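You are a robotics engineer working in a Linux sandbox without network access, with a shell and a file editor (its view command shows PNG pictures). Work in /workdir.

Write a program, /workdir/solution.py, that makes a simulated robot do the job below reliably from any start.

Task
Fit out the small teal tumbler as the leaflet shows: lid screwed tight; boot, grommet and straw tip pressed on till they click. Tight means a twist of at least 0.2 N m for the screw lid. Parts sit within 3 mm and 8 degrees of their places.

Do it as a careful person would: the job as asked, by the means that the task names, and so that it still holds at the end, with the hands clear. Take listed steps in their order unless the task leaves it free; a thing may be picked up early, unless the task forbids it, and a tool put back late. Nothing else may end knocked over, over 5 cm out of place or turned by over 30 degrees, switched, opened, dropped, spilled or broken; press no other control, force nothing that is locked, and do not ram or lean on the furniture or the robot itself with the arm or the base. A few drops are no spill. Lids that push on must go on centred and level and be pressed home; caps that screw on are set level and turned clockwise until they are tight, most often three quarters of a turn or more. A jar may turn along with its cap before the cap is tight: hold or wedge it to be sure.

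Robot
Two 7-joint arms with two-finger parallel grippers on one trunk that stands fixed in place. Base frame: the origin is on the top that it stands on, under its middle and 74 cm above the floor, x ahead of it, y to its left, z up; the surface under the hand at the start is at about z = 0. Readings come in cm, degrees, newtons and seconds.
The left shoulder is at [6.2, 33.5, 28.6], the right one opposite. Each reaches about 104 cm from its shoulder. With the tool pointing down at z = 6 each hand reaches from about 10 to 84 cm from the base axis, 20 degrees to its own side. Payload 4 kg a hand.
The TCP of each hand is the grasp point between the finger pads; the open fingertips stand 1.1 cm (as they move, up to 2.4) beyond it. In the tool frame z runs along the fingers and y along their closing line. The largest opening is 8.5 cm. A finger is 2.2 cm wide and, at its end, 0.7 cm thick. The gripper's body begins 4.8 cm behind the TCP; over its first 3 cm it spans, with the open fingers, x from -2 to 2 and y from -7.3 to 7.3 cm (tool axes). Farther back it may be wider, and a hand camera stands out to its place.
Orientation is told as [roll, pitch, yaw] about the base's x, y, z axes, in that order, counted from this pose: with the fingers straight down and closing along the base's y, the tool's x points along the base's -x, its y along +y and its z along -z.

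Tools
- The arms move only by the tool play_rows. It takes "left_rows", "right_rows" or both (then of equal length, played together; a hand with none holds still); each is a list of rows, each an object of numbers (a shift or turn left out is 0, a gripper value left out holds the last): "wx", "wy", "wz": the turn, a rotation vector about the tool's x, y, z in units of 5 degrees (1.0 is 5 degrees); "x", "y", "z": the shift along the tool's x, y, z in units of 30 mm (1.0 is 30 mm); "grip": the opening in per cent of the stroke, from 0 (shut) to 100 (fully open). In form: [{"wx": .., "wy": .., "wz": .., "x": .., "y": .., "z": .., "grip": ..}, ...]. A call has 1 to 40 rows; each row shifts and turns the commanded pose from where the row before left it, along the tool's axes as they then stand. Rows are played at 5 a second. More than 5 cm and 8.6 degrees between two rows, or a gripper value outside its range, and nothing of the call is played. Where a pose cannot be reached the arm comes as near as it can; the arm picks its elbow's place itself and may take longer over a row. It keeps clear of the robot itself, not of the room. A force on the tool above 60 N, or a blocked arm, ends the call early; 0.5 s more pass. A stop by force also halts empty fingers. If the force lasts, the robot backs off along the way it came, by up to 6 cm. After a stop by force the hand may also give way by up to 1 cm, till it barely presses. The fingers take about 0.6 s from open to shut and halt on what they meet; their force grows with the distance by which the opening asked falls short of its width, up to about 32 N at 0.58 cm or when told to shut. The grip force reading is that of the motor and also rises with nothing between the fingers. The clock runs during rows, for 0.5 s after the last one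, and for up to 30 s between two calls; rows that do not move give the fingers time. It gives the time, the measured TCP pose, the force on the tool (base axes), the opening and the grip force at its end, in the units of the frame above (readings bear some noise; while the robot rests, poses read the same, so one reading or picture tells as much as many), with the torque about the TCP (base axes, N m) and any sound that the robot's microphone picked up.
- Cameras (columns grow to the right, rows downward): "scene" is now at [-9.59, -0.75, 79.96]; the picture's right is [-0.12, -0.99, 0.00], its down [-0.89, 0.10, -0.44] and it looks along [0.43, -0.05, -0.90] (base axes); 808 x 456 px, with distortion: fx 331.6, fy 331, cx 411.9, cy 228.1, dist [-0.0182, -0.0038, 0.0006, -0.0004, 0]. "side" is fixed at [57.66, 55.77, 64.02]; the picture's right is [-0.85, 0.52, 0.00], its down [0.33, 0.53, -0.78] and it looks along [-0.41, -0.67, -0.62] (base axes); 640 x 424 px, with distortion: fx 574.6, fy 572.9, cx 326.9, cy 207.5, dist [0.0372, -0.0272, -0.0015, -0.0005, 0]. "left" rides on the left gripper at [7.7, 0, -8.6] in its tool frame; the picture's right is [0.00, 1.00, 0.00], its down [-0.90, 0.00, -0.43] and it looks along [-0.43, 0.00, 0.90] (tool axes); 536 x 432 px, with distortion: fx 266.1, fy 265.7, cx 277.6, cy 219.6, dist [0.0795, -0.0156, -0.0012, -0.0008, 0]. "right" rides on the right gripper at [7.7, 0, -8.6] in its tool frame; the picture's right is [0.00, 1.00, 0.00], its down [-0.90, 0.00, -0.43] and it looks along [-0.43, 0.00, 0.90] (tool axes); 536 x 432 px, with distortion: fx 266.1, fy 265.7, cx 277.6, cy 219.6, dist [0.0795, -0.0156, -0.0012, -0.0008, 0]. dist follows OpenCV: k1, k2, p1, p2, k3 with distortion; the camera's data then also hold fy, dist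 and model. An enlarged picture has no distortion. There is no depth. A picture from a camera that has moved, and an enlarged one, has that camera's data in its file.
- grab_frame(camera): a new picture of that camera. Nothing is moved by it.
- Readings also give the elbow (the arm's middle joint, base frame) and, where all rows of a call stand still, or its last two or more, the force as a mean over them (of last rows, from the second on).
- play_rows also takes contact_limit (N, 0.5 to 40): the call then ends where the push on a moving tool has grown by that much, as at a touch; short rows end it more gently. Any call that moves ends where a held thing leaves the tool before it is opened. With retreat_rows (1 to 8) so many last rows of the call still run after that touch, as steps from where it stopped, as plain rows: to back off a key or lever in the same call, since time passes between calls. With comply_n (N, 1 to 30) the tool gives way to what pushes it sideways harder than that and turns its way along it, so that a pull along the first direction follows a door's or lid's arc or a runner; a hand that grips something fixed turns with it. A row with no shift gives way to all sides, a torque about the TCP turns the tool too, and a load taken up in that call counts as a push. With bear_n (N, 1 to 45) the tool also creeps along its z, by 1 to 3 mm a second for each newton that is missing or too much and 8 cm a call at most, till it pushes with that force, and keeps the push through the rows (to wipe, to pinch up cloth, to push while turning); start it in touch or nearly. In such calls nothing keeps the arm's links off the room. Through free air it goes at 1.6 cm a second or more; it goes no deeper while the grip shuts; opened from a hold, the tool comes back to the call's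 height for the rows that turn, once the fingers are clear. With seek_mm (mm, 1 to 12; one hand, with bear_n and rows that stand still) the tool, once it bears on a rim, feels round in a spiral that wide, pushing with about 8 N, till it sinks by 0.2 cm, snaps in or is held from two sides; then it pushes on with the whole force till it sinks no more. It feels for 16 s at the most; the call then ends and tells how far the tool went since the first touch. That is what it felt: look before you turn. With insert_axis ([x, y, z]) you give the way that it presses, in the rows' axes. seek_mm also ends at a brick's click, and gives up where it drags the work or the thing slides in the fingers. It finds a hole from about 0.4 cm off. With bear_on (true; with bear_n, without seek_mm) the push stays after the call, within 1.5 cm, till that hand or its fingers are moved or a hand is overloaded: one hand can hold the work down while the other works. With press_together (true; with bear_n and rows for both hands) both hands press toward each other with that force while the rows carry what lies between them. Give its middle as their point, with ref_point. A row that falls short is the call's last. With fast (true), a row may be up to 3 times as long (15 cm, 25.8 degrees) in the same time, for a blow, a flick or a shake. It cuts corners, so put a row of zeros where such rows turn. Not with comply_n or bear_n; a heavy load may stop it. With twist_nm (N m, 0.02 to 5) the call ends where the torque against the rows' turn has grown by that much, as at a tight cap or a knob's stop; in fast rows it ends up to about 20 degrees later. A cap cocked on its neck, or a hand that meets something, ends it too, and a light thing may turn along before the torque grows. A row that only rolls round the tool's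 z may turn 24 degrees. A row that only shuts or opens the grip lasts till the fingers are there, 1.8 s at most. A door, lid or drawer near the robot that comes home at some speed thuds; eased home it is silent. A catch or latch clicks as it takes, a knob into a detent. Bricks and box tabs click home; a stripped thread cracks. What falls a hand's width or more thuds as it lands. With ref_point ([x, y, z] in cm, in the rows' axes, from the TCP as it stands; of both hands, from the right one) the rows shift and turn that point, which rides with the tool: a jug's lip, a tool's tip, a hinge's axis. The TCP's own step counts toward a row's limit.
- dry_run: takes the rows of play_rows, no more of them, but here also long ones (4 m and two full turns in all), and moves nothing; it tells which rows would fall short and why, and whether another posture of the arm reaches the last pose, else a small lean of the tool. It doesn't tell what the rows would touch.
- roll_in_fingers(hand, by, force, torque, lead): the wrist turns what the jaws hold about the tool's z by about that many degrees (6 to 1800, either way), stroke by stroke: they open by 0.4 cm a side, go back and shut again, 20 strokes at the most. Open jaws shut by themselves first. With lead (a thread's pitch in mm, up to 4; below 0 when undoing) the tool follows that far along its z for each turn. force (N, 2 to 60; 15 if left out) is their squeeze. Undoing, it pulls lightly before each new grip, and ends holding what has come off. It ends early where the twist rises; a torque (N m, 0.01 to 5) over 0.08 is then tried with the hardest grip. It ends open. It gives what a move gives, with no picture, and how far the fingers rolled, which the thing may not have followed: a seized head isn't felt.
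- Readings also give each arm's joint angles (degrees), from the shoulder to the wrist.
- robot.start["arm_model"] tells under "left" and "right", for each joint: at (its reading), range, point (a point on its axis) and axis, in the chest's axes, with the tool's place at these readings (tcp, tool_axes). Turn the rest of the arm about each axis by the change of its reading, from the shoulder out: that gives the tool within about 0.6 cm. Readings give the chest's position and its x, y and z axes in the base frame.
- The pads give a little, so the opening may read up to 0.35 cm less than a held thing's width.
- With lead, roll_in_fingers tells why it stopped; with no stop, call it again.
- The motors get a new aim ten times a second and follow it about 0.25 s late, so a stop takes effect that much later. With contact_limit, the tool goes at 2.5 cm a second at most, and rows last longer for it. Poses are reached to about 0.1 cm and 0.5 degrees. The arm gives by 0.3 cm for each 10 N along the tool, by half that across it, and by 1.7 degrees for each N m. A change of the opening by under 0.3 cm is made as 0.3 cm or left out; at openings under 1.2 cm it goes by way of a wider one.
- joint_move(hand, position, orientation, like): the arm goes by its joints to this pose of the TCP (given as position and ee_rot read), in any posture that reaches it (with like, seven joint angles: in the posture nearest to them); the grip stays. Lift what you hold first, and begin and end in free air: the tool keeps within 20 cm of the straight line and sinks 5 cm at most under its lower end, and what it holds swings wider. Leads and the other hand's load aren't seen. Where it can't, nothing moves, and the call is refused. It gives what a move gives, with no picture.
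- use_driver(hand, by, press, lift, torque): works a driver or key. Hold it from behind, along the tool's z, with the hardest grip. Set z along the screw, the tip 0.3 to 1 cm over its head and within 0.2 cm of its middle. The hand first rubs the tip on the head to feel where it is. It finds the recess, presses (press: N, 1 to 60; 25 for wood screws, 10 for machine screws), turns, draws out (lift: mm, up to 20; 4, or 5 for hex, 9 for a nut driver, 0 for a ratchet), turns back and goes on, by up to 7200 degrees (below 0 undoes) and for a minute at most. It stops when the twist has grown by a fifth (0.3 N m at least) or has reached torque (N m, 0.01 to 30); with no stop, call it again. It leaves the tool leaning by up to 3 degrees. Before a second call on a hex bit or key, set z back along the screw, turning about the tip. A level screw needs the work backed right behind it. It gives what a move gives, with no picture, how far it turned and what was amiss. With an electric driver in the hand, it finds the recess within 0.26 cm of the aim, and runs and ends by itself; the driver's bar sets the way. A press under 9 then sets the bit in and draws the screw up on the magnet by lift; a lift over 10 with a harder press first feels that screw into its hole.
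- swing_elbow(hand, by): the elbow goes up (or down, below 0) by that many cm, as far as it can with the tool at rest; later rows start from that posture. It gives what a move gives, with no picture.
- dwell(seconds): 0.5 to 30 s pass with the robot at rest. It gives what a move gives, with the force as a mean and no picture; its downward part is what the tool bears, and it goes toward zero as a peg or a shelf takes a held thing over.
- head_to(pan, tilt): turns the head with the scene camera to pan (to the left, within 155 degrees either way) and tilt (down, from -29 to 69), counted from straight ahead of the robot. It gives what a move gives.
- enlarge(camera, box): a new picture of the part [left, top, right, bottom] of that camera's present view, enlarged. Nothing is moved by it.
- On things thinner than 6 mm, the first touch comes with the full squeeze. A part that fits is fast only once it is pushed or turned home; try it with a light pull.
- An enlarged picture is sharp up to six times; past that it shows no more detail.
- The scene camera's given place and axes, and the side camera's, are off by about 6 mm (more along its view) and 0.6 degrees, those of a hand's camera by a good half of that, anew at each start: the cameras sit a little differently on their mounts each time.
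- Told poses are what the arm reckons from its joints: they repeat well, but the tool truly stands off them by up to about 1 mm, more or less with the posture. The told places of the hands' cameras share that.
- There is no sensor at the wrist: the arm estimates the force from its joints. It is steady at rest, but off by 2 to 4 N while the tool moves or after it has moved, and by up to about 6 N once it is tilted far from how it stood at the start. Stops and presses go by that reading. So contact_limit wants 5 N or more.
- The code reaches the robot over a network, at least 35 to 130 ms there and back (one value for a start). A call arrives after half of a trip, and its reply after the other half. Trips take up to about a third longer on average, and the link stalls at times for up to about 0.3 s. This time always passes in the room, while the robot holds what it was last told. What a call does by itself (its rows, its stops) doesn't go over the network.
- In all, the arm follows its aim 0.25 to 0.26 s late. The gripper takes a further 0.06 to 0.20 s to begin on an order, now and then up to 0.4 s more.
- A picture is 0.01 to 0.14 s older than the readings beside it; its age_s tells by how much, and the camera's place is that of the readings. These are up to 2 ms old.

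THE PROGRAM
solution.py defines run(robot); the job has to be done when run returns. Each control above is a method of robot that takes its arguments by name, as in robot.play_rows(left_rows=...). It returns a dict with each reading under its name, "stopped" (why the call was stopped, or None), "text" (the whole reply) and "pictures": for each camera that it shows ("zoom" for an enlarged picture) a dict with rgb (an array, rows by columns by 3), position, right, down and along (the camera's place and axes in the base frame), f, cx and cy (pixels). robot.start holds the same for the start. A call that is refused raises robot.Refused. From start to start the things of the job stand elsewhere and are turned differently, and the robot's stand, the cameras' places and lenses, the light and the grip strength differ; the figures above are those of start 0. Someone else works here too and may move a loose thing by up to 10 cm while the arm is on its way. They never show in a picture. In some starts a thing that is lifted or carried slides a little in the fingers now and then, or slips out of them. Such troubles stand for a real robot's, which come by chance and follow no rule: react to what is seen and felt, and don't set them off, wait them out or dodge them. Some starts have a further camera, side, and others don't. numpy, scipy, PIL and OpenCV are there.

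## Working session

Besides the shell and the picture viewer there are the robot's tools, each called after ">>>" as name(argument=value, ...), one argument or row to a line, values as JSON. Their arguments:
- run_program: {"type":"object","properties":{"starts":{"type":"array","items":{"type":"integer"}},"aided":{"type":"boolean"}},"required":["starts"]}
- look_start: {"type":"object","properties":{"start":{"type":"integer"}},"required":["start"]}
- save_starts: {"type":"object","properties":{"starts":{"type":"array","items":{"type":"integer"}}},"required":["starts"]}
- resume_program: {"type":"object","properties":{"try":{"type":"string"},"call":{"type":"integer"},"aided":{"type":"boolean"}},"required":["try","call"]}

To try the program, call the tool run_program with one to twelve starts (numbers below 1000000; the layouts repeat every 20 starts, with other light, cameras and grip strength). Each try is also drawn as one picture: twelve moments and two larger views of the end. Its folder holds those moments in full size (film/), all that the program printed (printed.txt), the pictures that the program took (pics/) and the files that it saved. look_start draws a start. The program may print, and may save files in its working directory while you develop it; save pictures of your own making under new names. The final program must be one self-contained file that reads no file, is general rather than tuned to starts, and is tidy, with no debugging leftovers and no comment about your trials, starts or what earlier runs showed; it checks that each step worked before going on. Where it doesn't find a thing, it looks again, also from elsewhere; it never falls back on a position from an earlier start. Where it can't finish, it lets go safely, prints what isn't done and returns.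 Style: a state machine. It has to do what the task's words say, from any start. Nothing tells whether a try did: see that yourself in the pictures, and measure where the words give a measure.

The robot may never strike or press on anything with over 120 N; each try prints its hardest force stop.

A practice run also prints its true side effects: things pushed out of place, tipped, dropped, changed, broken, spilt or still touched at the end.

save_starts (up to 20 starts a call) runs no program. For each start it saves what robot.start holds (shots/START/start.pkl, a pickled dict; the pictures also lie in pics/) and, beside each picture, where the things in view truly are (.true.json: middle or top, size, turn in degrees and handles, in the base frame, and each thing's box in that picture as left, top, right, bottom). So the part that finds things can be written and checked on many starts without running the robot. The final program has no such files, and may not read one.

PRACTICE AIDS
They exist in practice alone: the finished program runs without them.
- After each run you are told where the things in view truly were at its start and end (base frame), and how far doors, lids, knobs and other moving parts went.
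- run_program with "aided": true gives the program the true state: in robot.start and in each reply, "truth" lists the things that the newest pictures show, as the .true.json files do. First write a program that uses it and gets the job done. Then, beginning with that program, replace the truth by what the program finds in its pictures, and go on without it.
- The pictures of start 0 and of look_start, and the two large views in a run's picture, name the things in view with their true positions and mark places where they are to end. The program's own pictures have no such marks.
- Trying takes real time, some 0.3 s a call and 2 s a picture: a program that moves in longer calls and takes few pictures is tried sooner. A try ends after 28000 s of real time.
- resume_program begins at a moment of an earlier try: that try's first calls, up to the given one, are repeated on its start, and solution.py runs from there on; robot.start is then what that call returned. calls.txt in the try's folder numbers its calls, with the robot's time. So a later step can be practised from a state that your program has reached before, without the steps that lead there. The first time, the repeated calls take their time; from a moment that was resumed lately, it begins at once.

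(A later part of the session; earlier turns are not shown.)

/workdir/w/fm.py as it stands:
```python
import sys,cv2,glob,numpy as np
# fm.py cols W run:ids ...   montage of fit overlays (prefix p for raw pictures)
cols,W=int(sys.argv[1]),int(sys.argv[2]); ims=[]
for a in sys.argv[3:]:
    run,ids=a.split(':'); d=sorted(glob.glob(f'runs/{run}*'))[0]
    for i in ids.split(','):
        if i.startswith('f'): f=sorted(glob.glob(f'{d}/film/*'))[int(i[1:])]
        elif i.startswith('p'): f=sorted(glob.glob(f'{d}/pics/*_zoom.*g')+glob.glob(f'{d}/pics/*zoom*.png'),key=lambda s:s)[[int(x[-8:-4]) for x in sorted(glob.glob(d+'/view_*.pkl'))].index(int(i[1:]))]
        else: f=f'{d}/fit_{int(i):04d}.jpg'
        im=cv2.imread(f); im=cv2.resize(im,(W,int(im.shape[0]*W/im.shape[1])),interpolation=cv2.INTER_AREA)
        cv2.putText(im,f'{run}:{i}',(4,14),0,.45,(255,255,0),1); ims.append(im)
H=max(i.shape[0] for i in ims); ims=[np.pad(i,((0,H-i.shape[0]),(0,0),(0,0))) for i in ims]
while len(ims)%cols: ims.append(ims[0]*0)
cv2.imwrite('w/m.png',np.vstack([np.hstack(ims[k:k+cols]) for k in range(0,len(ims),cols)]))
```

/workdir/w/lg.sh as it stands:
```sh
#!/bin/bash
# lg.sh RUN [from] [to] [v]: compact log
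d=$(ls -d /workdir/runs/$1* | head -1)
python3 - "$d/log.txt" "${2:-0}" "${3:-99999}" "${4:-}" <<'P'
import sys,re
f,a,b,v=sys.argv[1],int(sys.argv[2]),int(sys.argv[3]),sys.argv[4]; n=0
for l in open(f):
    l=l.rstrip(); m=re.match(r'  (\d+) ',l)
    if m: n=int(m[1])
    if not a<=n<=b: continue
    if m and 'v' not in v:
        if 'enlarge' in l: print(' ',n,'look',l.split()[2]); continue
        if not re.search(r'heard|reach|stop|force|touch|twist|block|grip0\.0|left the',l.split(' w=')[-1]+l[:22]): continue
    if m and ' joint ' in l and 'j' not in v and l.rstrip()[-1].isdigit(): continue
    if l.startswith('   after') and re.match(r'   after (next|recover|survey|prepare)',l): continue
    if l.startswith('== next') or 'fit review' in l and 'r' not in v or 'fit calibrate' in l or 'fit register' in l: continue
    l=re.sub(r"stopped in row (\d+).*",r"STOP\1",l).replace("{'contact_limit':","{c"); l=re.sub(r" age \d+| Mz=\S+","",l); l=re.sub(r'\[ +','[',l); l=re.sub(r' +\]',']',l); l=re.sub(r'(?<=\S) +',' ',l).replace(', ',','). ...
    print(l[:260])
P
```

```bash
cd /workdir; grep -n '^== ' runs/037*403*/log.txt | grep -E 'tip' | tr '\n' ' ' | cut -c1-1500; echo; n=$(grep -n '^== insert tip' runs/037*403*/log.txt | head -1 | cut -d: -f1); tail -n +$n runs/037*403*/log.txt | grep -vE 'joint|after' | cut -c1-200 | sed 's/  */ /g; s/Mz=[^ ]* //; s/t=[0-9.]* //' | head -120
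```

```text
857:== inspect tip [458] 870:== pick tip [462] 881:== next tip [470] 883:== line_up tip [470] 900:== insert tip [475] 915:== check tip [488] 922:== straighten tip [491] 944:== check tip [509] 951:== straighten tip [512] 973:== check tip [530] 981:== straighten tip [534] 1003:== check tip [552] 1010:== next tip [555] 1012:== finish tip [555] 

== insert tip [475]
 476 l n2 p=[19.62, -5.24, 23.13] r=[0.2, 0.0, -59.8] F=[0.9, -0.5, -0.4] w=1.27 T[19.5, -5.0, 21.2]/0 T[19.2, -4.8, 6.8]/0 
 477 l n2 p=[19.64, -5.26, 22.87] r=[0.2, 0.0, -59.8] F=[0.6, -0.6, 0.1] w=1.27 T[19.5, -5.0, 20.9]/0 T[19.2, -4.8, 6.8]/0 
 478 l n2 p=[19.62, -5.26, 22.66] r=[0.2, 0.0, -59.8] F=[0.7, -0.5, 0.3] w=1.27 T[19.5, -5.0, 20.7]/0 T[19.2, -4.8, 6.8]/0 
 479 l n2 p=[19.66, -5.16, 22.42] r=[0.3, 0.0, -59.8] F=[1.1, -0.6, 0.6] w=1.27 T[19.5, -4.9, 20.5]/0 T[19.2, -4.8, 6.8]/0 {'contact_limit': 6.0} 
 480 l n10 p=[19.55, -5.23, 21.71] r=[0.3, 0.1, -59.8] F=[0.5, -0.7, 1.0] w=1.27 T[19.4, -5.0, 19.8]/0 T[19.2, -4.8, 6.8]/0 {'contact_limit': 6.0} stopped in row 6 (left hand): the f
 481 l n7 p=[19.56, -5.21, 21.66] r=[0.2, -0.1, -59.8] F=[0.7, -1.4, 1.5] w=1.27 T[19.4, -5.0, 19.7]/0 T[19.2, -4.8, 6.8]/0 {'contact_limit': 6.0} stopped in row 4 (left hand): the f
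 482 l n2 p=[19.58, -5.17, 21.65] r=[0.2, -0.1, -59.8] F=[0.8, -0.9, 3.4] w=1.27 T[19.4, -4.9, 19.7]/0 T[19.2, -4.8, 6.8]/0 
 483 l n2 p=[19.59, -5.22, 21.64] r=[-0.1, 0.1, -59.8] F=[0.7, -0.1, 4.1] w=1.27 T[19.4, -5.0, 19.7]/0 T[19.2, -4.8, 6.8]/0 
 484 l n2 p=[19.6, -5.19, 21.63] r=[-0.2, 0.0, -59.8] F=[0.8, -0.7, 6.2] w=1.27 T[19.5, -5.0, 19.7]/0 T[19.2, -4.8, 6.8]/0 
 485 l n2 p=[19.61, -5.25, 21.56] r=[-0.1, 0.0, -59.8] F=[0.6, -0.1, 8.7] w=1.27 T[19.5, -5.0, 19.6]/0 T[19.3, -4.8, 6.8]/0 
 486 l n2 p=[19.55, -5.19, 21.3] r=[-0.1, -0.1, -59.8] F=[1.1, -0.8, 5.3] w=1.27 T[19.4, -5.0, 19.4]/0 T[19.2, -4.8, 6.8]/0 heard: snap
 487 l grip2.9 p=[19.56, -5.17, 21.31] r=[-0.1, 0.0, -59.8] F=[1.0, -0.6, 0.5] w=2.89 T[19.4, -4.9, 19.4]/1 T[19.2, -4.8, 6.8]/0 
 488 l n6 p=[19.62, -5.17, 25.05] r=[-0.1, 0.0, -59.8] F=[0.7, -1.1, -0.2] w=2.89 T[19.4, -4.9, 19.4]/1 T[19.2, -4.8, 6.8]/0 
== check tip [488]
 490 l grip8.5 p=[19.71, -5.08, 25.62] r=[-0.1, 0.0, -59.8] F=[1.2, -0.8, 0.1] w=8.53 T[19.4, -4.9, 19.4]/1 T[19.2, -4.8, 6.8]/0 
 491 enlarge left [184, 147, 363, 291]
 fit cup_shift score 0.78 shown 0.53 step [-0.02 -0.01 0. ] [-0.01 0. -0. ]
 fit see_lean score 0.94 shown 0.36 step [-0. 0.01 0. ] [ 0.02 0.05 -0. ]
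== straighten tip [491]
 492 l grip4.0 p=[19.71, -5.08, 25.62] r=[-0.1, 0.0, -59.8] F=[1.2, -0.8, 0.2] w=4.05 T[19.4, -4.9, 19.4]/1 T[19.2, -4.8, 6.8]/0 
 495 l n6 p=[19.4, -4.9, 20.97] r=[0.1, -0.1, 14.9] F=[1.0, -0.7, 0.4] w=4.05 T[19.4, -4.9, 19.4]/1 T[19.2, -4.8, 6.8]/0 
 496 enlarge left [187, 147, 365, 291]
 fit cup_shift score 0.75 shown 0.63 step [0.04 0.09 0. ] [-0.03 -0.03 -0. ]
 497 l n14 p=[19.42, -4.92, 20.95] r=[-0.1, 0.3, -75.2] F=[0.8, -1.3, -0.5] w=4.05 T[19.4, -4.9, 19.4]/1 T[19.2, -4.8, 6.8]/0 
 498 enlarge left [188, 146, 366, 290]
 fit cup_shift score 0.83 shown 0.64 step [-0.07 -0.09 0.01] [-0.03 0.01 -0. ]
 499 l n2 p=[19.33, -4.77, 20.85] r=[0.0, 0.3, -75.1] F=[0.8, -1.1, 0.4] w=4.05 T[19.4, -4.9, 19.4]/1 T[19.2, -4.8, 6.8]/0 
 500 l n2 p=[19.34, -4.77, 20.55] r=[0.0, 0.3, -75.1] F=[0.6, -1.0, 1.3] w=4.05 T[19.4, -4.9, 19.4]/1 T[19.2, -4.8, 6.8]/0 
 501 l n2 p=[19.41, -4.78, 20.34] r=[0.0, 0.3, -75.1] F=[0.4, -0.8, 1.5] w=4.05 T[19.4, -4.9, 19.4]/1 T[19.2, -4.8, 6.8]/0 
 502 l grip0.0 p=[19.41, -4.77, 20.34] r=[-0.3, -0.1, -75.1] F=[0.8, -0.9, 1.6] w=1.27 T[19.5, -4.9, 19.4]/1 T[19.3, -4.8, 6.8]/0 
 503 l grip4.0 p=[19.41, -4.77, 20.34] r=[-0.3, -0.1, -75.1] F=[0.9, -0.9, 1.6] w=4.0 T[19.5, -4.9, 19.4]/1 T[19.2, -4.8, 6.8]/0 
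 504 l n14 p=[19.37, -4.83, 20.83] r=[0.0, 0.0, 15.1] F=[1.3, -2.0, 0.9] w=4.0 T[19.5, -4.9, 19.4]/1 T[19.2, -4.8, 6.8]/0 
 505 l n2 p=[19.38, -4.82, 20.61] r=[0.0, 0.0, 15.0] F=[0.6, -1.1, 0.9] w=4.0 T[19.5, -4.9, 19.4]/1 T[19.2, -4.8, 6.8]/0 
 506 l n2 p=[19.38, -4.72, 20.4] r=[0.0, 0.0, 15.0] F=[0.8, -2.1, 0.8] w=4.0 T[19.5, -4.9, 19.4]/1 T[19.2, -4.8, 6.8]/0 
 507 l grip0.0 p=[19.38, -4.74, 20.36] r=[0.0, 0.0, 15.0] F=[1.3, -1.6, 1.3] w=1.27 T[19.4, -4.7, 19.5]/1 T[19.2, -4.8, 6.8]/0 
 508 l grip4.0 p=[19.38, -4.74, 20.36] r=[0.0, 0.0, 15.0] F=[1.3, -1.6, 1.3] w=3.97 T[19.5, -4.8, 19.4]/1 T[19.2, -4.8, 6.8]/0 
 509 l n5 p=[19.38, -4.76, 25.36] r=[0.0, 0.0, 15.0] F=[1.0, -0.8, -0.6] w=3.97 T[19.5, -4.8, 19.4]/1 T[19.2, -4.8, 6.8]/0 
== check tip [509]
 511 l grip8.5 p=[19.37, -4.87, 25.61] r=[-0.1, 0.0, -30.0] F=[0.3, 0.3, 0.1] w=8.53 T[19.5, -4.8, 19.4]/1 T[19.2, -4.8, 6.8]/0 
 512 enlarge left [192, 147, 370, 291]
 fit cup_shift score 0.74 shown 0.53 step [ 0.03 0.02 -0. ] [-0.02 -0. -0. ]
 fit see_lean score 0.77 shown 0.36 step [ 0.01 -0. 0. ] [ 0.59 2.79 -0. ]
== straighten tip [512]
 513 l grip4.0 p=[19.37, -4.87, 25.61] r=[-0.1, 0.0, -30.0] F=[0.3, 0.3, 0.1] w=4.05 T[19.5, -4.8, 19.4]/1 T[19.2, -4.8, 6.8]/0 
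 516 l n6 p=[19.38, -4.83, 20.93] r=[0.1, 0.1, 14.8] F=[0.4, -0.9, 0.1] w=4.05 T[19.5, -4.8, 19.4]/1 T[19.2, -4.8, 6.8]/0 
 517 enlarge left [186, 148, 364, 292]
 fit cup_shift score 0.75 shown 0.63 step [0.04 0.07 0. ] [-0.02 -0.02 -0. ]
 518 l n14 p=[19.42, -4.81, 20.93] r=[0.1, -0.3, -74.9] F=[-0.1, -0.6, -1.0] w=4.05 T[19.5, -4.8, 19.4]/1 T[19.2, -4.8, 6.8]/0 
 519 enlarge left [187, 147, 365, 290]
 fit cup_shift score 0.83 shown 0.63 step [-0.05 -0.08 0. ] [-0.03 0.01 -0. ]
 520 l n2 p=[19.42, -4.82, 20.81] r=[0.1, -0.3, -74.9] F=[0.2, -0.5, -0.7] w=4.05 T[19.5, -4.8, 19.4]/1 T[19.2, -4.8, 6.8]/0 
 521 l n2 p=[19.34, -4.7, 20.63] r=[0.1, -0.3, -74.9] F=[0.6, -0.8, -1.3] w=4.05 T[19.5, -4.8, 19.4]/1 T[19.2, -4.8, 6.8]/0 
 522 l n2 p=[19.33, -4.74, 20.37] r=[0.1, -0.3, -74.9] F=[0.3, -0.8, -0.7] w=4.05 T[19.5, -4.8, 19.4]/1 T[19.2, -4.8, 6.8]/0 
 523 l grip0.0 p=[19.33, -4.74, 20.37] r=[0.1, -0.3, -74.9] F=[0.3, -0.7, -0.7] w=1.27 T[19.4, -4.9, 19.4]/1 T[19.2, -4.8, 6.8]/0 
 524 l grip4.0 p=[19.32, -4.74, 20.37] r=[0.1, -0.3, -74.9] F=[0.3, -0.8, -0.7] w=4.0 T[19.5, -4.9, 19.4]/1 T[19.2, -4.8, 6.8]/0 
 525 l n14 p=[19.35, -4.87, 20.86] r=[0.1, -0.2, 15.1] F=[0.9, -1.4, -0.5] w=4.0 T[19.5, -4.9, 19.4]/1 T[19.2, -4.8, 6.8]/0 
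 526 l n2 p=[19.4, -4.73, 20.63] r=[0.1, -0.2, 15.1] F=[1.0, -1.0, -0.6] w=4.0 T[19.5, -4.9, 19.4]/1 T[19.2, -4.8, 6.8]/0 
 527 l n2 p=[19.42, -4.76, 20.34] r=[0.1, -0.2, 15.1] F=[1.1, -0.2, -0.2] w=4.0 T[19.5, -4.9, 19.4]/1 T[19.2, -4.8, 6.8]/0 
 528 l grip0.0 p=[19.42, -4.77, 20.34] r=[0.1, -0.2, 15.1] F=[1.2, -0.4, -0.1] w=1.27 T[19.4, -4.7, 19.4]/1 T[19.2, -4.8, 6.8]/0 
 529 l grip4.0 p=[19.42, -4.76, 20.33] r=[0.1, -0.2, 15.1] F=[1.1, -0.2, -0.2] w=4.0 T[19.5, -4.8, 19.4]/1 T[19.2, -4.8, 6.8]/0 
 530 l n5 p=[19.35, -4.82, 25.39] r=[0.0, -0.2, 15.1] F=[0.2, -1.0, -0.2] w=4.0 T[19.5, -4.8, 19.4]/1 T[19.2, -4.8, 6.8]/0 
== check tip [530]
 533 l grip8.5 p=[19.37, -4.87, 25.56] r=[-0.1, -0.2, -29.8] F=[0.5, -1.8, -0.5] w=8.48 T[19.5, -4.8, 19.4]/1 T[19.2, -4.8, 6.8]/0 
 534 enlarge left [192, 147, 370, 291]
 fit cup_shift score 0.60 shown 0.52 step [-0.15 0.02 0. ] [-0. 0. -0.]
 fit see_lean score 0.64 shown 0.35 step [0.01 0.01 0. ] [0.44 4.14 0. ]
== straighten tip [534]
 535 l grip4.0 p=[19.37, -4.87, 25.56] r=[-0.1, -0.2, -29.8] F=[0.5, -1.7, -0.6] w=4.0 T[19.5, -4.8, 19.4]/1 T[19.2, -4.8, 6.8]/0 
 538 l n6 p=[19.18, -4.84, 20.92] r=[0.1, -0.1, 14.9] F=[-0.2, 0.1, -0.3] w=4.0 T[19.5, -4.8, 19.4]/1 T[19.2, -4.8, 6.8]/0 
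 539 enlarge left [186, 148, 364, 292]
 fit cup_shift score 0.74 shown 0.62 step [0.19 0.07 0. ] [-0.03 -0.02 -0. ]
 540 l n14 p=[19.27, -4.8, 20.94] r=[0.0, -0.1, -75.1] F=[0.7, -1.5, -0.5] w=4.0 T[19.5, -4.8, 19.4]/1 T[19.2, -4.8, 6.8]/0 
 541 enlarge left [189, 147, 368, 291]
 fit cup_shift score 0.85 shown 0.64 step [-0.06 -0.08 0.01] [-0.03 0.01 -0. ]
 542 l n2 p=[19.35, -4.83, 20.83] r=[-0.1, -0.1, -75.1] F=[0.8, -1.5, -0.5] w=4.0 T[19.5, -4.8, 19.4]/1 T[19.2, -4.8, 6.8]/0 
 543 l n2 p=[19.39, -4.72, 20.62] r=[-0.1, -0.1, -75.1] F=[0.9, -1.0, -0.8] w=4.0 T[19.5, -4.8, 19.4]/1 T[19.2, -4.8, 6.8]/0 
 544 l n2 p=[19.36, -4.73, 20.32] r=[-0.1, -0.1, -75.1] F=[0.7, -1.3, -0.5] w=4.0 T[19.5, -4.8, 19.4]/1 T[19.2, -4.8, 6.8]/0 
 545 l grip0.0 p=[19.36, -4.72, 20.32] r=[-0.1, -0.1, -75.1] F=[0.7, -1.3, -0.4] w=1.27 T[19.4, -4.8, 19.4]/1 T[19.2, -4.8, 6.8]/0 
 546 l grip4.0 p=[19.36, -4.72, 20.31] r=[-0.1, -0.1, -75.1] F=[0.7, -1.3, -0.5] w=4.0 T[19.4, -4.8, 19.4]/1 T[19.2, -4.8, 6.8]/0 
 547 l n14 p=[19.38, -4.78, 20.84] r=[-0.2, 0.1, 15.0] F=[0.8, -0.3, -0.5] w=4.0 T[19.4, -4.8, 19.4]/1 T[19.2, -4.8, 6.8]/0 
 548 l n2 p=[19.37, -4.77, 20.62] r=[-0.2, 0.1, 14.9] F=[0.7, -0.7, -0.5] w=4.0 T[19.4, -4.8, 19.4]/1 T[19.2, -4.8, 6.8]/0 
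 549 l n2 p=[19.4, -4.78, 20.38] r=[-0.2, 0.1, 14.9] F=[0.6, -0.4, -0.5] w=4.0 T[19.4, -4.8, 19.4]/1 T[19.2, -4.8, 6.8]/0 
 550 l grip0.0 p=[19.4, -4.78, 20.38] r=[-0.2, 0.1, 14.9] F=[0.6, -0.5, -0.4] w=1.27 T[19.4, -4.7, 19.4]/1 T[19.2, -4.8, 6.8]/0 
 551 l grip4.0 p=[19.4, -4.77, 20.38] r=[-0.2, 0.1, 14.9] F=[0.6, -0.4, -0.4] w=4.0 T[19.5, -4.8, 19.4]/1 T[19.2, -4.8, 6.8]/0 
 552 l n5 p=[19.36, -4.75, 25.39] r=[-0.3, 0.1, 14.9] F=[0.2, -1.1, -0.1] w=4.0 T[19.5, -4.8, 19.4]/1 T[19.2, -4.8, 6.8]/0 
== check tip [552]
 554 l grip8.5 p=[19.37, -4.84, 25.59] r=[-0.1, 0.0, -30.2] F=[1.1, 0.0, -0.4] w=8.53 T[19.5, -4.8, 19.4]/1 T[19.2, -4.8, 6.8]/0 
 555 enlarge left [192, 148, 370, 291]
 fit cup_shift score 0.70 shown 0.52 step [0.04 0. 0. ] [-0.01 -0. -0. ]
 fit see_lean score 0.77 shown 0.36 step [0.01 0.01 0. ] [ 0.54 2.81 -0. ]
== next tip [555]
== finish tip [555]
!! The tumbler is fitted out.
```

```bash
cd /workdir; for s in 402 403 404 409 411; do echo "--- $s"; grep -E '^\[' runs/037*$s*/printed.txt | tr '\n' ';'; echo; done
```

```text
--- 402
[40] tumbler: it has moved;[58] tumbler: it has moved;[307] grommet: the grommet is not seen in the fingers;[324] grommet: it is not seen in its place;[333] grommet: it is not seen in its place;[546] The tumbler is fitted out.;
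--- 403
[281] grommet: the grommet is not seen in the fingers;[297] grommet: it is not seen in its place;[300] grommet: it is not seen in its place;[434] daisy: it catches on the way in;[558] The tumbler is fitted out.;
--- 404
[177] seal: it is not seen in its place;[180] seal: it is not seen in its place;[244] lid: it catches on the way in;[534] The tumbler is fitted out.;
--- 409
[38] tumbler: it lies elsewhere;[75] tumbler: it catches on the way in;[338] straw: the right arm was stopped: stopped (right hand): the held thing left the tool; the commanded pose is now the measured one;[354] straw: it lies elsewhere;[447] daisy: it catches on the way in;[534] The tumbler is fitted out.;
--- 411
[177] lid: it catches on the way in;[188] lid: it catches on the way in;[337] grommet: it catches on the way in;[522] The tumbler is fitted out.;
```

```bash
cd /workdir; w/lg.sh 037_start402 26 62 | cut -c1-200; echo ======; w/lg.sh 037_start402 296 336 v| cut -c1-200
```

```text
  26 look left
  27 look right
     fit align score 0.78 shown 0.48 step [-0.28 0.45 -0.] [0. -0. 0.48]
  28 look scene
  29 look scene
     look_for 0.77 boot at [27.72 -13.43 1.2] err [0.42 0.07 -0.1] tilt 1.3/0
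     look_for 0.80 tumbler at [41.57 1.85 3.16] err [1.57 -0.05 -1.44] tilt 90.2/90
     fit look_for:handle score 0.87 shown 1.00 step [-0.01 -0. 0.02] [0.01 -0.05 0.2]
     look_for 0.78 handle at [26.84 9.47 6.23] err [0.44 0.27 0.33] tilt 0.9/0
     look_for 0.83 seal at [28.98 19.13 2.93] err [0.68 0.13 0.03] tilt 1.8/0
     look_for 0.88 lid at [37.06 -21.46 2.79] err [0.36 -0.06 -0.01] tilt 1.5/0
     look_for 0.76 grommet at [27.95 -24.92 2.55] err [0.05 0.18 0.55] tilt 0.0/0
     look_for 0.85 straw at [40.03 -34.81 8.99] err [0.53 -0.31 -0.11] tilt 1.3/0
     look_for 0.71 daisy at [28.5 -30.65 3.13] err [0.3 -0.05 -0.07] tilt 0.0/0
     look_for 0.82 tip at [29.2 -36.6 3.11] err [0.7 -0.5 -0.79] tilt 1.3/0
     fit settled:lid score 0.85 shown 1.00 step [-0. 0. 0.] [-0. -0. 0.]
     fit settled:lid score 0.79 shown 0.87 step [0.04 0.02 0.] [-0. -0. -0.]
     fit settled:straw score 0.85 shown 0.90 step [-0.12 0.1 -0.] [-0. 0. 0.]
     fit settled:seal score 0.85 shown 1.00 step [-0. 0.01 0.] [0. -0. -0.]
     fit settled:seal score 0.85 shown 1.00 step [-0.01 0.01 0.] [-0. -0. -0.]
     fit settled:tip score 0.78 shown 1.00 step [0. -0. 0.] [-0. -0. -0.]
     fit settled:tip score 0.78 shown 1.00 step [0. 0. -0.] [-0. -0. -0.]
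     fit settled:tumbler score 0.78 shown 1.00 step [-0.05 0.03 -0.] [0. 0. 0.29]
     fit settled:tumbler score 0.77 shown 0.90 step [0.01 -0.01 0.] [-0. -0. -0.22]
     fit settled:handle score 0.58 shown 1.00 step [-0.05 0.24 -0.] [0. -0. -0.61]
     fit settled:boot score 0.76 shown 1.00 step [0.02 0.02 -0.] [-0. 0. -0.]
     fit settled:grommet score 0.78 shown 1.00 step [-0. 0. -0.] [0. 0. 0.]
     fit settled:grommet score 0.76 shown 0.97 step [0. -0. 0.] [-0. 0. -0.]
     fit settled:daisy score 0.69 shown 1.00 step [0. 0. 0.] [-0. -0. 0.02]
     fit settled:daisy score 0.70 shown 1.00 step [-0. 0. 0.] [-0. -0. 0.05]
== inspect boot [29]
  34 look right
     fit look_for:boot score 0.82 shown 1.00 step [-0.25 -0.15 -0.1] [-0.03 -0.1 0.06]
     look_for 0.82 boot at [27.46 -13.54 1.18] err [0.16 -0.04 -0.12] tilt 0.1/0
     fit settled:boot score 0.81 shown 1.00 step [0.01 0. -0.] [-0. 0. -0.]
   after inspect cpu 1.9: boot at [27.43 -13.54 1.27] err [0.13 -0.04 -0.03] tilt 0.0/0
== inspect tumbler [34]
  37 look right
     fit look_for:tumbler score 0.52 shown 0.90 step [-0.27 -0.08 0.23] [-0.04 -0.09 -3.33]
     look_for 0.62 tumbler at [40.5 1.75 4.22] err [0.5 -0.15 -0.38] tilt 89.9/90
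     fit settled:tumbler score 0.58 shown 1.00 step [-0.23 0.01 -0.] [0. 0. 0.39]
     fit settled:tumbler score 0.34 shown 0.89 step [0.31 0.14 0.] [-0. -0. 0.55]
   after inspect cpu 2.5: tumbler at [40.5 1.75 4.22] err [0.5 -0.15 -0.38] tilt 89.9/90
== pick tumbler [37]
  40 look right
     fit pick:tumbler score 0.38 shown 1.00 step [0.14 -0.12 0.] [-0. -0. -0.45]
   after pick cpu 0.9: tumbler at [40.5 1.75 4.22] err [0.5 -0.15 -0.38] tilt 89.9/90
!! tumbler: it has moved
== recover tumbler [40]
== survey tumbler [42]
  48 look scene
     fit <genexpr>:board score 0.92 shown 0.83 step [0.33 0.17 0.01] [0.04 0.06 -0.58]
     fit <genexpr>:board score 0.89 shown 0.87 step [0.03 -0.07 0.02] [-0.05 -0.01 -0.58]
  49 look scene
  50 look scene
     look_for 0.77 tumbler at [41.38 1.82 3.15] err [1.38 -0.08 -1.45] tilt 90.2/90
     fit look_for:handle score 0.86 shown 0.97 step [0. -0. 0.02] [-0.05 -0.28 -0.27]
     look_for 0.77 handle at [26.59 9.43 6.27] err [0.19 0.23 0.37] tilt 0.4/0
     look_for 0.87 seal at [28.74 19.08 2.94] err [0.44 0.08 0.04] tilt 1.3/0
     look_for 0.88 lid at [36.89 -21.51 2.79] err [0.19 -0.11 -0.01] tilt 1.5/0
     look_for 0.75 grommet at [28.07 -25.19 1.96] err [0.17 -0.09 -0.04] tilt 0.0/0
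     look_for 0.85 straw at [39.88 -34.84 8.99] err [0.38 -0.34 -0.11] tilt 1.3/0
     look_for 0.69 daisy at [28.71 -31.01 2.39] err [0.51 -0.41 -0.81] tilt 0.0/0
     look_for 0.81 tip at [28.66 -36.26 3.91] err [0.16 -0.16 0.01] tilt 1.6/0
     fit settled:lid score 0.85 shown 1.00 step [-0. 0. 0.] [-0. -0. 0.]
     fit settled:lid score 0.78 shown 0.86 step [0.05 0.01 0.] [-0. -0. -0.]
     fit settled:seal score 0.87 shown 1.00 step [0. 0.01 0.] [0. -0. 0.]
     fit settled:seal score 0.89 shown 1.00 step [-0. 0. -0.] [-0. -0. -0.]
     fit settled:straw score 0.84 shown 0.90 step [-0.12 0.1 -0.] [-0. 0. 0.]
     fit settled:tip score 0.75 shown 1.00 step [-0. -0. -0.] [-0. -0. -0.]
     fit settled:tip score 0.78 shown 1.00 step [-0.01 0. -0.] [-0. -0. -0.]
     fit settled:tumbler score 0.72 shown 1.00 step [-0.03 0.03 -0.] [0. 0. 0.51]
     fit settled:tumbler score 0.75 shown 0.89 step [0. -0. 0.] [-0. -0. -0.11]
     fit settled:handle score 0.56 shown 1.00 step [-0.06 0.25 -0.] [0. -0. -0.57]
     fit settled:grommet score 0.78 shown 1.00 step [-0.01 0.01 -0.] [0. 0. 0.]
     fit settled:grommet score 0.76 shown 0.97 step [-0. 0. -0.] [-0. 0. -0.]
     fit settled:daisy score 0.70 shown 1.00 step [-0. 0. 0.] [-0. -0. 0.08]
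     fit settled:daisy score 0.70 shown 1.00 step [-0. -0. 0.] [-0. -0. 0.09]
== inspect tumbler [50]
  55 look left
     fit look_for:tumbler score 0.49 shown 0.92 step [-0.46 -0.13 0.48] [-0.06 -0.16 0.46]
     look_for 0.69 tumbler at [40.52 1.88 4.09] err [0.52 -0.02 -0.51] tilt 89.9/90
     fit settled:tumbler score 0.50 shown 1.00 step [-0.29 0.04 -0.] [0. 0. 0.82]
     fit settled:tumbler score 0.36 shown 0.91 step [0.43 -0.42 0.] [-0. -0. 3.4]
   after inspect cpu 2.3: tumbler at [40.52 1.88 4.09] err [0.52 -0.02 -0.51] tilt 89.9/90
== pick tumbler [55]
  58 look left
     fit pick:tumbler score 0.36 shown 0.98 step [0.18 -0.17 -0.] [0. 0. 0.69]
   after pick cpu 0.9: tumbler at [40.52 1.88 4.09] err [0.52 -0.02 -0.51] tilt 89.9/90
!! tumbler: it has moved
== recover tumbler [58]
== survey tumbler [60]
======
  298 enlarge left [187,173,365,316]
     fit pick:grommet score 0.78 shown 0.98 step [0.02 0.08 0.] [-0. 0. 0.]
  299 l n2 t=530.7 p=[28.14,-25.02,6.59] r=[-0.1,-0.1,105.1] F=[0.3,-1.5,0.2] w=3.35 T[27.9,-25.1,2.0]/0 T[27.6,-13.4,6.8]/0
  300 l n5 t=532.3 p=[28.1,-25.05,4.57] r=[-0.1,-0.1,105.1] F=[0.7,-0.4,0.8] w=3.35 T[27.9,-25.1,2.0]/0 T[27.6,-13.4,6.8]/0 {c 7}
  301 l grip0.0 t=533.5 p=[28.09,-25.07,4.62] r=[-0.1,-0.1,105.1] F=[0.3,-0.3,1.3] w=1.51 T[28.0,-25.1,2.0]/5 T[27.6,-13.4,6.8]/0
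  302 l grip2.0 t=534.7 p=[28.09,-25.06,4.6] r=[-0.1,-0.1,105.1] F=[0.5,-0.2,0.2] w=2.08 T[28.0,-25.1,2.0]/0 T[27.6,-13.4,6.8]/0
  303 l n10 t=537.2 p=[28.1,-25.05,8.59] r=[-0.1,0.0,105.1] F=[2.3,-0.6,0.8] w=1.95 T[28.0,-25.1,2.0]/0 T[27.6,-13.4,6.8]/0 {c 15}
   after pick cpu 1.6: grommet at [28.09 -25.04 5.99] err [0.09 0.06 3.99] tilt 0.1/0
== line_up grommet [303]
  306 l n2 t=541.0 p=[27.73,-13.4,21.65] r=[-0.4,-0.2,120.1] F=[-0.5,-0.7,2.2] w=1.95 T[28.0,-25.1,2.0]/0 T[27.6,-13.4,6.8]/0
  307 enlarge left [194,169,358,301]
     fit see_hold score 0.06 shown 0.86 step [-0.07 -0.12 0.] [0.11 0.01 0.]
     fit see_hold score 0.11 shown 0.86 step [-0.51 -0.18 -0.05] [-3.89 1.07 0.01]
     fit see_hold score 0.10 shown 1.00 step [1.34 -0.05 1.] [0.41 -5.8 -0.7]
     fit see_hold score 0.06 shown 0.86 step [-0.23 -0.15 0.17] [0.45 -2.69 1.03]
     fit see_hold score 0.16 shown 1.00 step [0.82 0.01 1.45] [0.73 -5.99 -2.1]
     fit see_hold score 0.08 shown 0.89 step [0.48 -0.04 0.49] [-0.13 1.55 0.05]
   after line_up cpu 0.5: grommet at [27.73 -13.38 19.05] err [-0.27 11.72 17.05] tilt 0.3/0
!! grommet: the grommet is not seen in the fingers
== recover grommet [307]
  308 l grip0.0 t=542.7 p=[27.73,-13.38,21.64] r=[0.0,0.0,120.0] F=[-0.4,-1.0,1.1] w=0.0 T[28.0,-25.1,2.0]/0 T[27.6,-13.4,6.8]/0
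  309 l grip3.0 t=543.9 p=[27.72,-13.38,21.63] r=[0.1,0.0,120.0] F=[-0.4,-1.0,1.1] w=2.99 T[28.0,-25.1,2.0]/0 T[27.6,-13.4,6.8]/0
  310 r grip8.5 t=544.6 p=[33.95,-45.02,47.0] r=[-0.2,-0.1,179.8] F=[-1.2,0.1,0.0] w=8.53 T[28.0,-25.1,2.0]/0 T[27.6,-13.4,6.8]/0
== survey grommet [310]
  315 head_to
  316 grab_frame scene
  317 enlarge scene [152,3,671,295]
     fit <genexpr>:board score 0.94 shown 1.00 step [0.02 0.03 0.01] [0.05 0.06 0.09]
     fit <genexpr>:board score 0.89 shown 0.99 step [-0.09 -0.13 0.02] [-0.05 -0. -0.1]
  318 enlarge scene [205,146,467,293]
  319 enlarge scene [356,146,618,293]
     look_for 0.84 straw at [39.96 -34.92 8.98] err [0.46 -0.42 -0.12] tilt 2.1/0
     look_for 0.67 daisy at [28.27 -30.77 3.14] err [0.07 -0.17 -0.06] tilt 1.8/0
     look_for 0.81 tip at [29.04 -36.74 3.1] err [0.44 -0.64 -0.8] tilt 1.8/0
     fit settled:straw score 0.84 shown 0.90 step [-0.19 0.15 -0.] [-0. 0. 0.]
     fit settled:tip score 0.82 shown 1.00 step [-0.01 0.01 -0.] [-0. -0. -0.]
     fit settled:tip score 0.82 shown 1.00 step [-0.01 0.01 -0.] [-0. -0. -0.]
     fit settled:daisy score 0.65 shown 1.00 step [0.01 0.01 0.] [-0. -0. -0.]
     fit settled:daisy score 0.66 shown 1.00 step [0. 0.01 0.] [-0. -0. -0.05]
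== check grommet [319]
  323 r grip8.5 t=576.6 p=[27.63,-13.47,26.74] r=[0.2,0.0,0.1] F=[-0.3,-1.2,-0.3] w=8.53 T[28.0,-25.1,2.0]/0 T[27.6,-13.4,6.8]/0
  324 enlarge right [187,112,365,256]
     fit cup_shift score 0.85 shown 0.75 step [0.03 0.01 0.] [0.03 0.01 -0.]
     fit <genexpr>:grommet score 0.19 shown 1.00 step [0.01 -0. 0.45] [0. -0.04 0.]
     fit <genexpr>:grommet score 0.23 shown 0.91 step [0.11 -0.37 0.05] [-0.45 -1.92 0.03]
     look_on_cup grommet: none
!! grommet: it is not seen in its place
   after check cpu 2.1: grommet at [27.64 -13.45 13.96] err [-0.36 11.65 11.96] tilt 0.0/0
== check grommet [324]
  332 l grip8.5 t=596.6 p=[27.66,-13.45,26.73] r=[0.0,-0.1,150.1] F=[0.6,1.3,0.3] w=8.53 T[28.0,-25.1,2.0]/0 T[27.6,-13.4,6.8]/0
  333 enlarge left [190,114,368,258]
     fit cup_shift score 0.80 shown 0.84 step [0.22 0.03 0.] [-0.01 -0.04 0.]
     fit <genexpr>:grommet score 0.07 shown 1.00 step [-0. 0. 0.03] [-0.01 -0.02 0.]
     fit <genexpr>:grommet score 0.10 shown 0.90 step [0.08 0.39 0.03] [1.46 2.34 -0.01]
     look_on_cup grommet: none
!! grommet: it is not seen in its place
   after check cpu 2.4: grommet: none
== survey grommet [333]
```

```bash
cd /workdir; python3 w/fm.py 3 520 037_start402:37,40,55,58,67,70 2>&1 | tail -1; w/lg.sh 037_start402 62 80 | grep -v settled:[^t] | grep -v 'look_for 0.[0-9]* [^t]' | cut -c1-200; cat w/s2.py; python3 w/s2.py | cut -c1-900
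```

```text
AttributeError: 'NoneType' object has no attribute 'shape'
  66 look scene
     fit <genexpr>:board score 0.85 shown 0.84 step [0.19 0.05 0.01] [0.02 0.01 -0.16]
     fit <genexpr>:board score 0.88 shown 0.89 step [-0.01 -0.12 0.02] [-0.05 -0.02 -0.48]
  67 look scene
  68 look scene
     look_for 0.76 tumbler at [41.44 1.77 2.93] err [1.44 -0.13 -1.67] tilt 91.4/90
     fit look_for:handle score 0.84 shown 0.95 step [0. -0. 0.03] [-0.19 -0.37 0.28]
     look_for 0.82 tip at [29.03 -36.76 3.12] err [0.53 -0.66 -0.78] tilt 1.4/0
     fit settled:tip score 0.83 shown 1.00 step [-0.01 0.01 -0.] [-0. -0. -0.]
     fit settled:tip score 0.83 shown 1.00 step [-0.01 0.01 -0.] [-0. -0. -0.]
     fit settled:tumbler score 0.70 shown 1.00 step [-0.07 0.05 -0.] [0. 0. 0.56]
     fit settled:tumbler score 0.74 shown 0.89 step [-0.03 0. 0.] [-0. -0. -0.14]
== inspect tumbler [68]
  73 look left
     fit look_for:tumbler score 0.47 shown 0.92 step [-0.33 -0.14 0.45] [-0.03 -0.11 2.16]
     look_for 0.59 tumbler at [40.15 1.93 4.53] err [0.15 0.03 -0.07] tilt 89.8/90
     fit settled:tumbler score 0.50 shown 1.00 step [-0.08 0.02 -0.] [0. 0. -0.13]
     fit settled:tumbler score 0.27 shown 1.00 step [-0.23 -0.05 0.] [-0. -0. -0.35]
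   after inspect cpu 2.7: tumbler at [40.15 1.93 4.53] err [0.15 0.03 -0.07] tilt 89.8/90
== pick tumbler [73]
  76 look left
     fit pick:tumbler score 0.52 shown 1.00 step [0.01 0.01 -0.01] [0. 0.01 -0.79]
  79 l grip0.0 t=148.1 p=[40.6,2.09,5.45] r=[-15.0,0.3,-19.6] F=[0.7,-0.8,-1.5] w=5.77 T[40.1,2.0,4.7]/90
   after pick cpu 1.1: tumbler at [40.14 1.9 8.52] err [0.04 -0. -0.08] tilt 89.8/90
== hand_over tumbler [80]
import glob,re,collections,numpy as np
R=collections.defaultdict(list)
for f in sorted(glob.glob('/workdir/runs/0[23]*/log.txt')):
    st=None; w=None; 
    for l in open(f):
        if l.startswith('=='):
            st=l.split()[1:3]
            if st[0]=='insert' and w is not None: R[st[1]].append([w,0,f.split('/')[-2]])
        m=re.search(r' w=(\S+)',l)
        if m: w=float(m[1])
        if 'catches' in l and R[st[1]]: R[st[1]][-1][1]=1
for k,v in R.items():
    c=collections.Counter((round(x[0],1),x[1]) for x in v)
    print(k,sorted((w,c[w,0],c[w,1]) for w in {a for a,b in c}))
print([x for x in R['daisy'] if x[0]<3.1]); print([x for x in R['tip'] if x[0]<1.1])
tumbler [(5.1, 18, 0), (5.2, 40, 1)]
handle [(6.2, 8, 0), (6.3, 54, 0)]
seal [(0.8, 1, 0), (1.0, 4, 0), (1.1, 53, 4), (1.2, 1, 0)]
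lid [(5.8, 9, 7), (5.9, 28, 4), (6.0, 20, 1)]
grommet [(1.9, 2, 0), (2.0, 32, 0), (2.1, 9, 1), (2.2, 7, 0)]
straw [(0.8, 57, 0)]
daisy [(2.2, 1, 0), (2.3, 0, 8), (2.4, 0, 1), (3.4, 1, 0), (3.5, 53, 8), (3.6, 1, 0)]
tip [(1.1, 3, 0), (1.2, 9, 0), (1.3, 40, 0)]
boot [(4.4, 1, 0), (4.6, 1, 0), (6.1, 1, 0)]
[[2.4, 1, '030_start320'], [2.25, 0, '031_start322'], [2.32, 1, '035_start329'], [2.32, 1, '035_start329'], [2.32, 1, '035_start329'], [2.32, 1, '035_start329'], [2.32, 1, '035_start329'], [2.32, 1, '035_start329'], [2.32, 1, '035_start329'], [2.32, 1, '035_start329']]
[[1.08, 0, '025_start212'], [1.08, 0, '030_start320'], [1.08, 0, '031_start324']]
```

View /workdir/w/m.png

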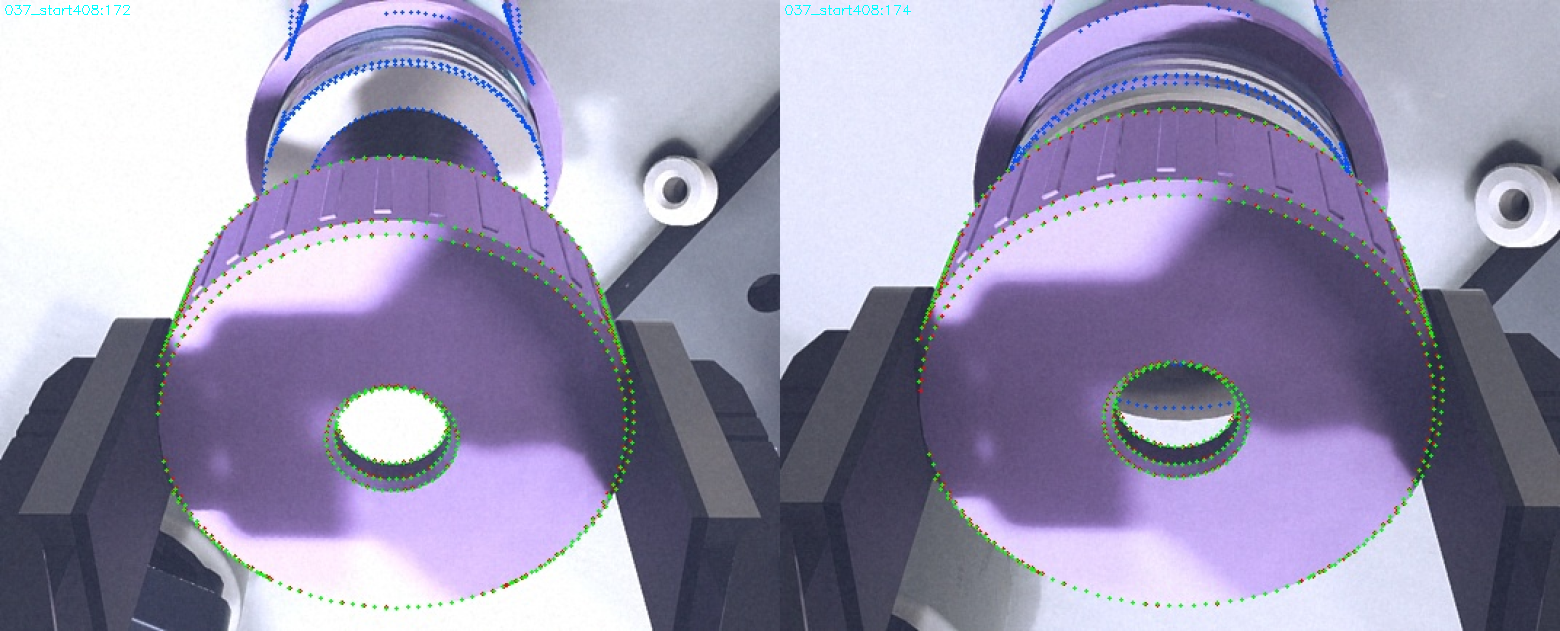

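```bash
cd /workdir; python3 w/fm.py 3 520 037_start402:37,40,55,58,73,76 2>&1 | tail -1
```

```text
(no output)
```

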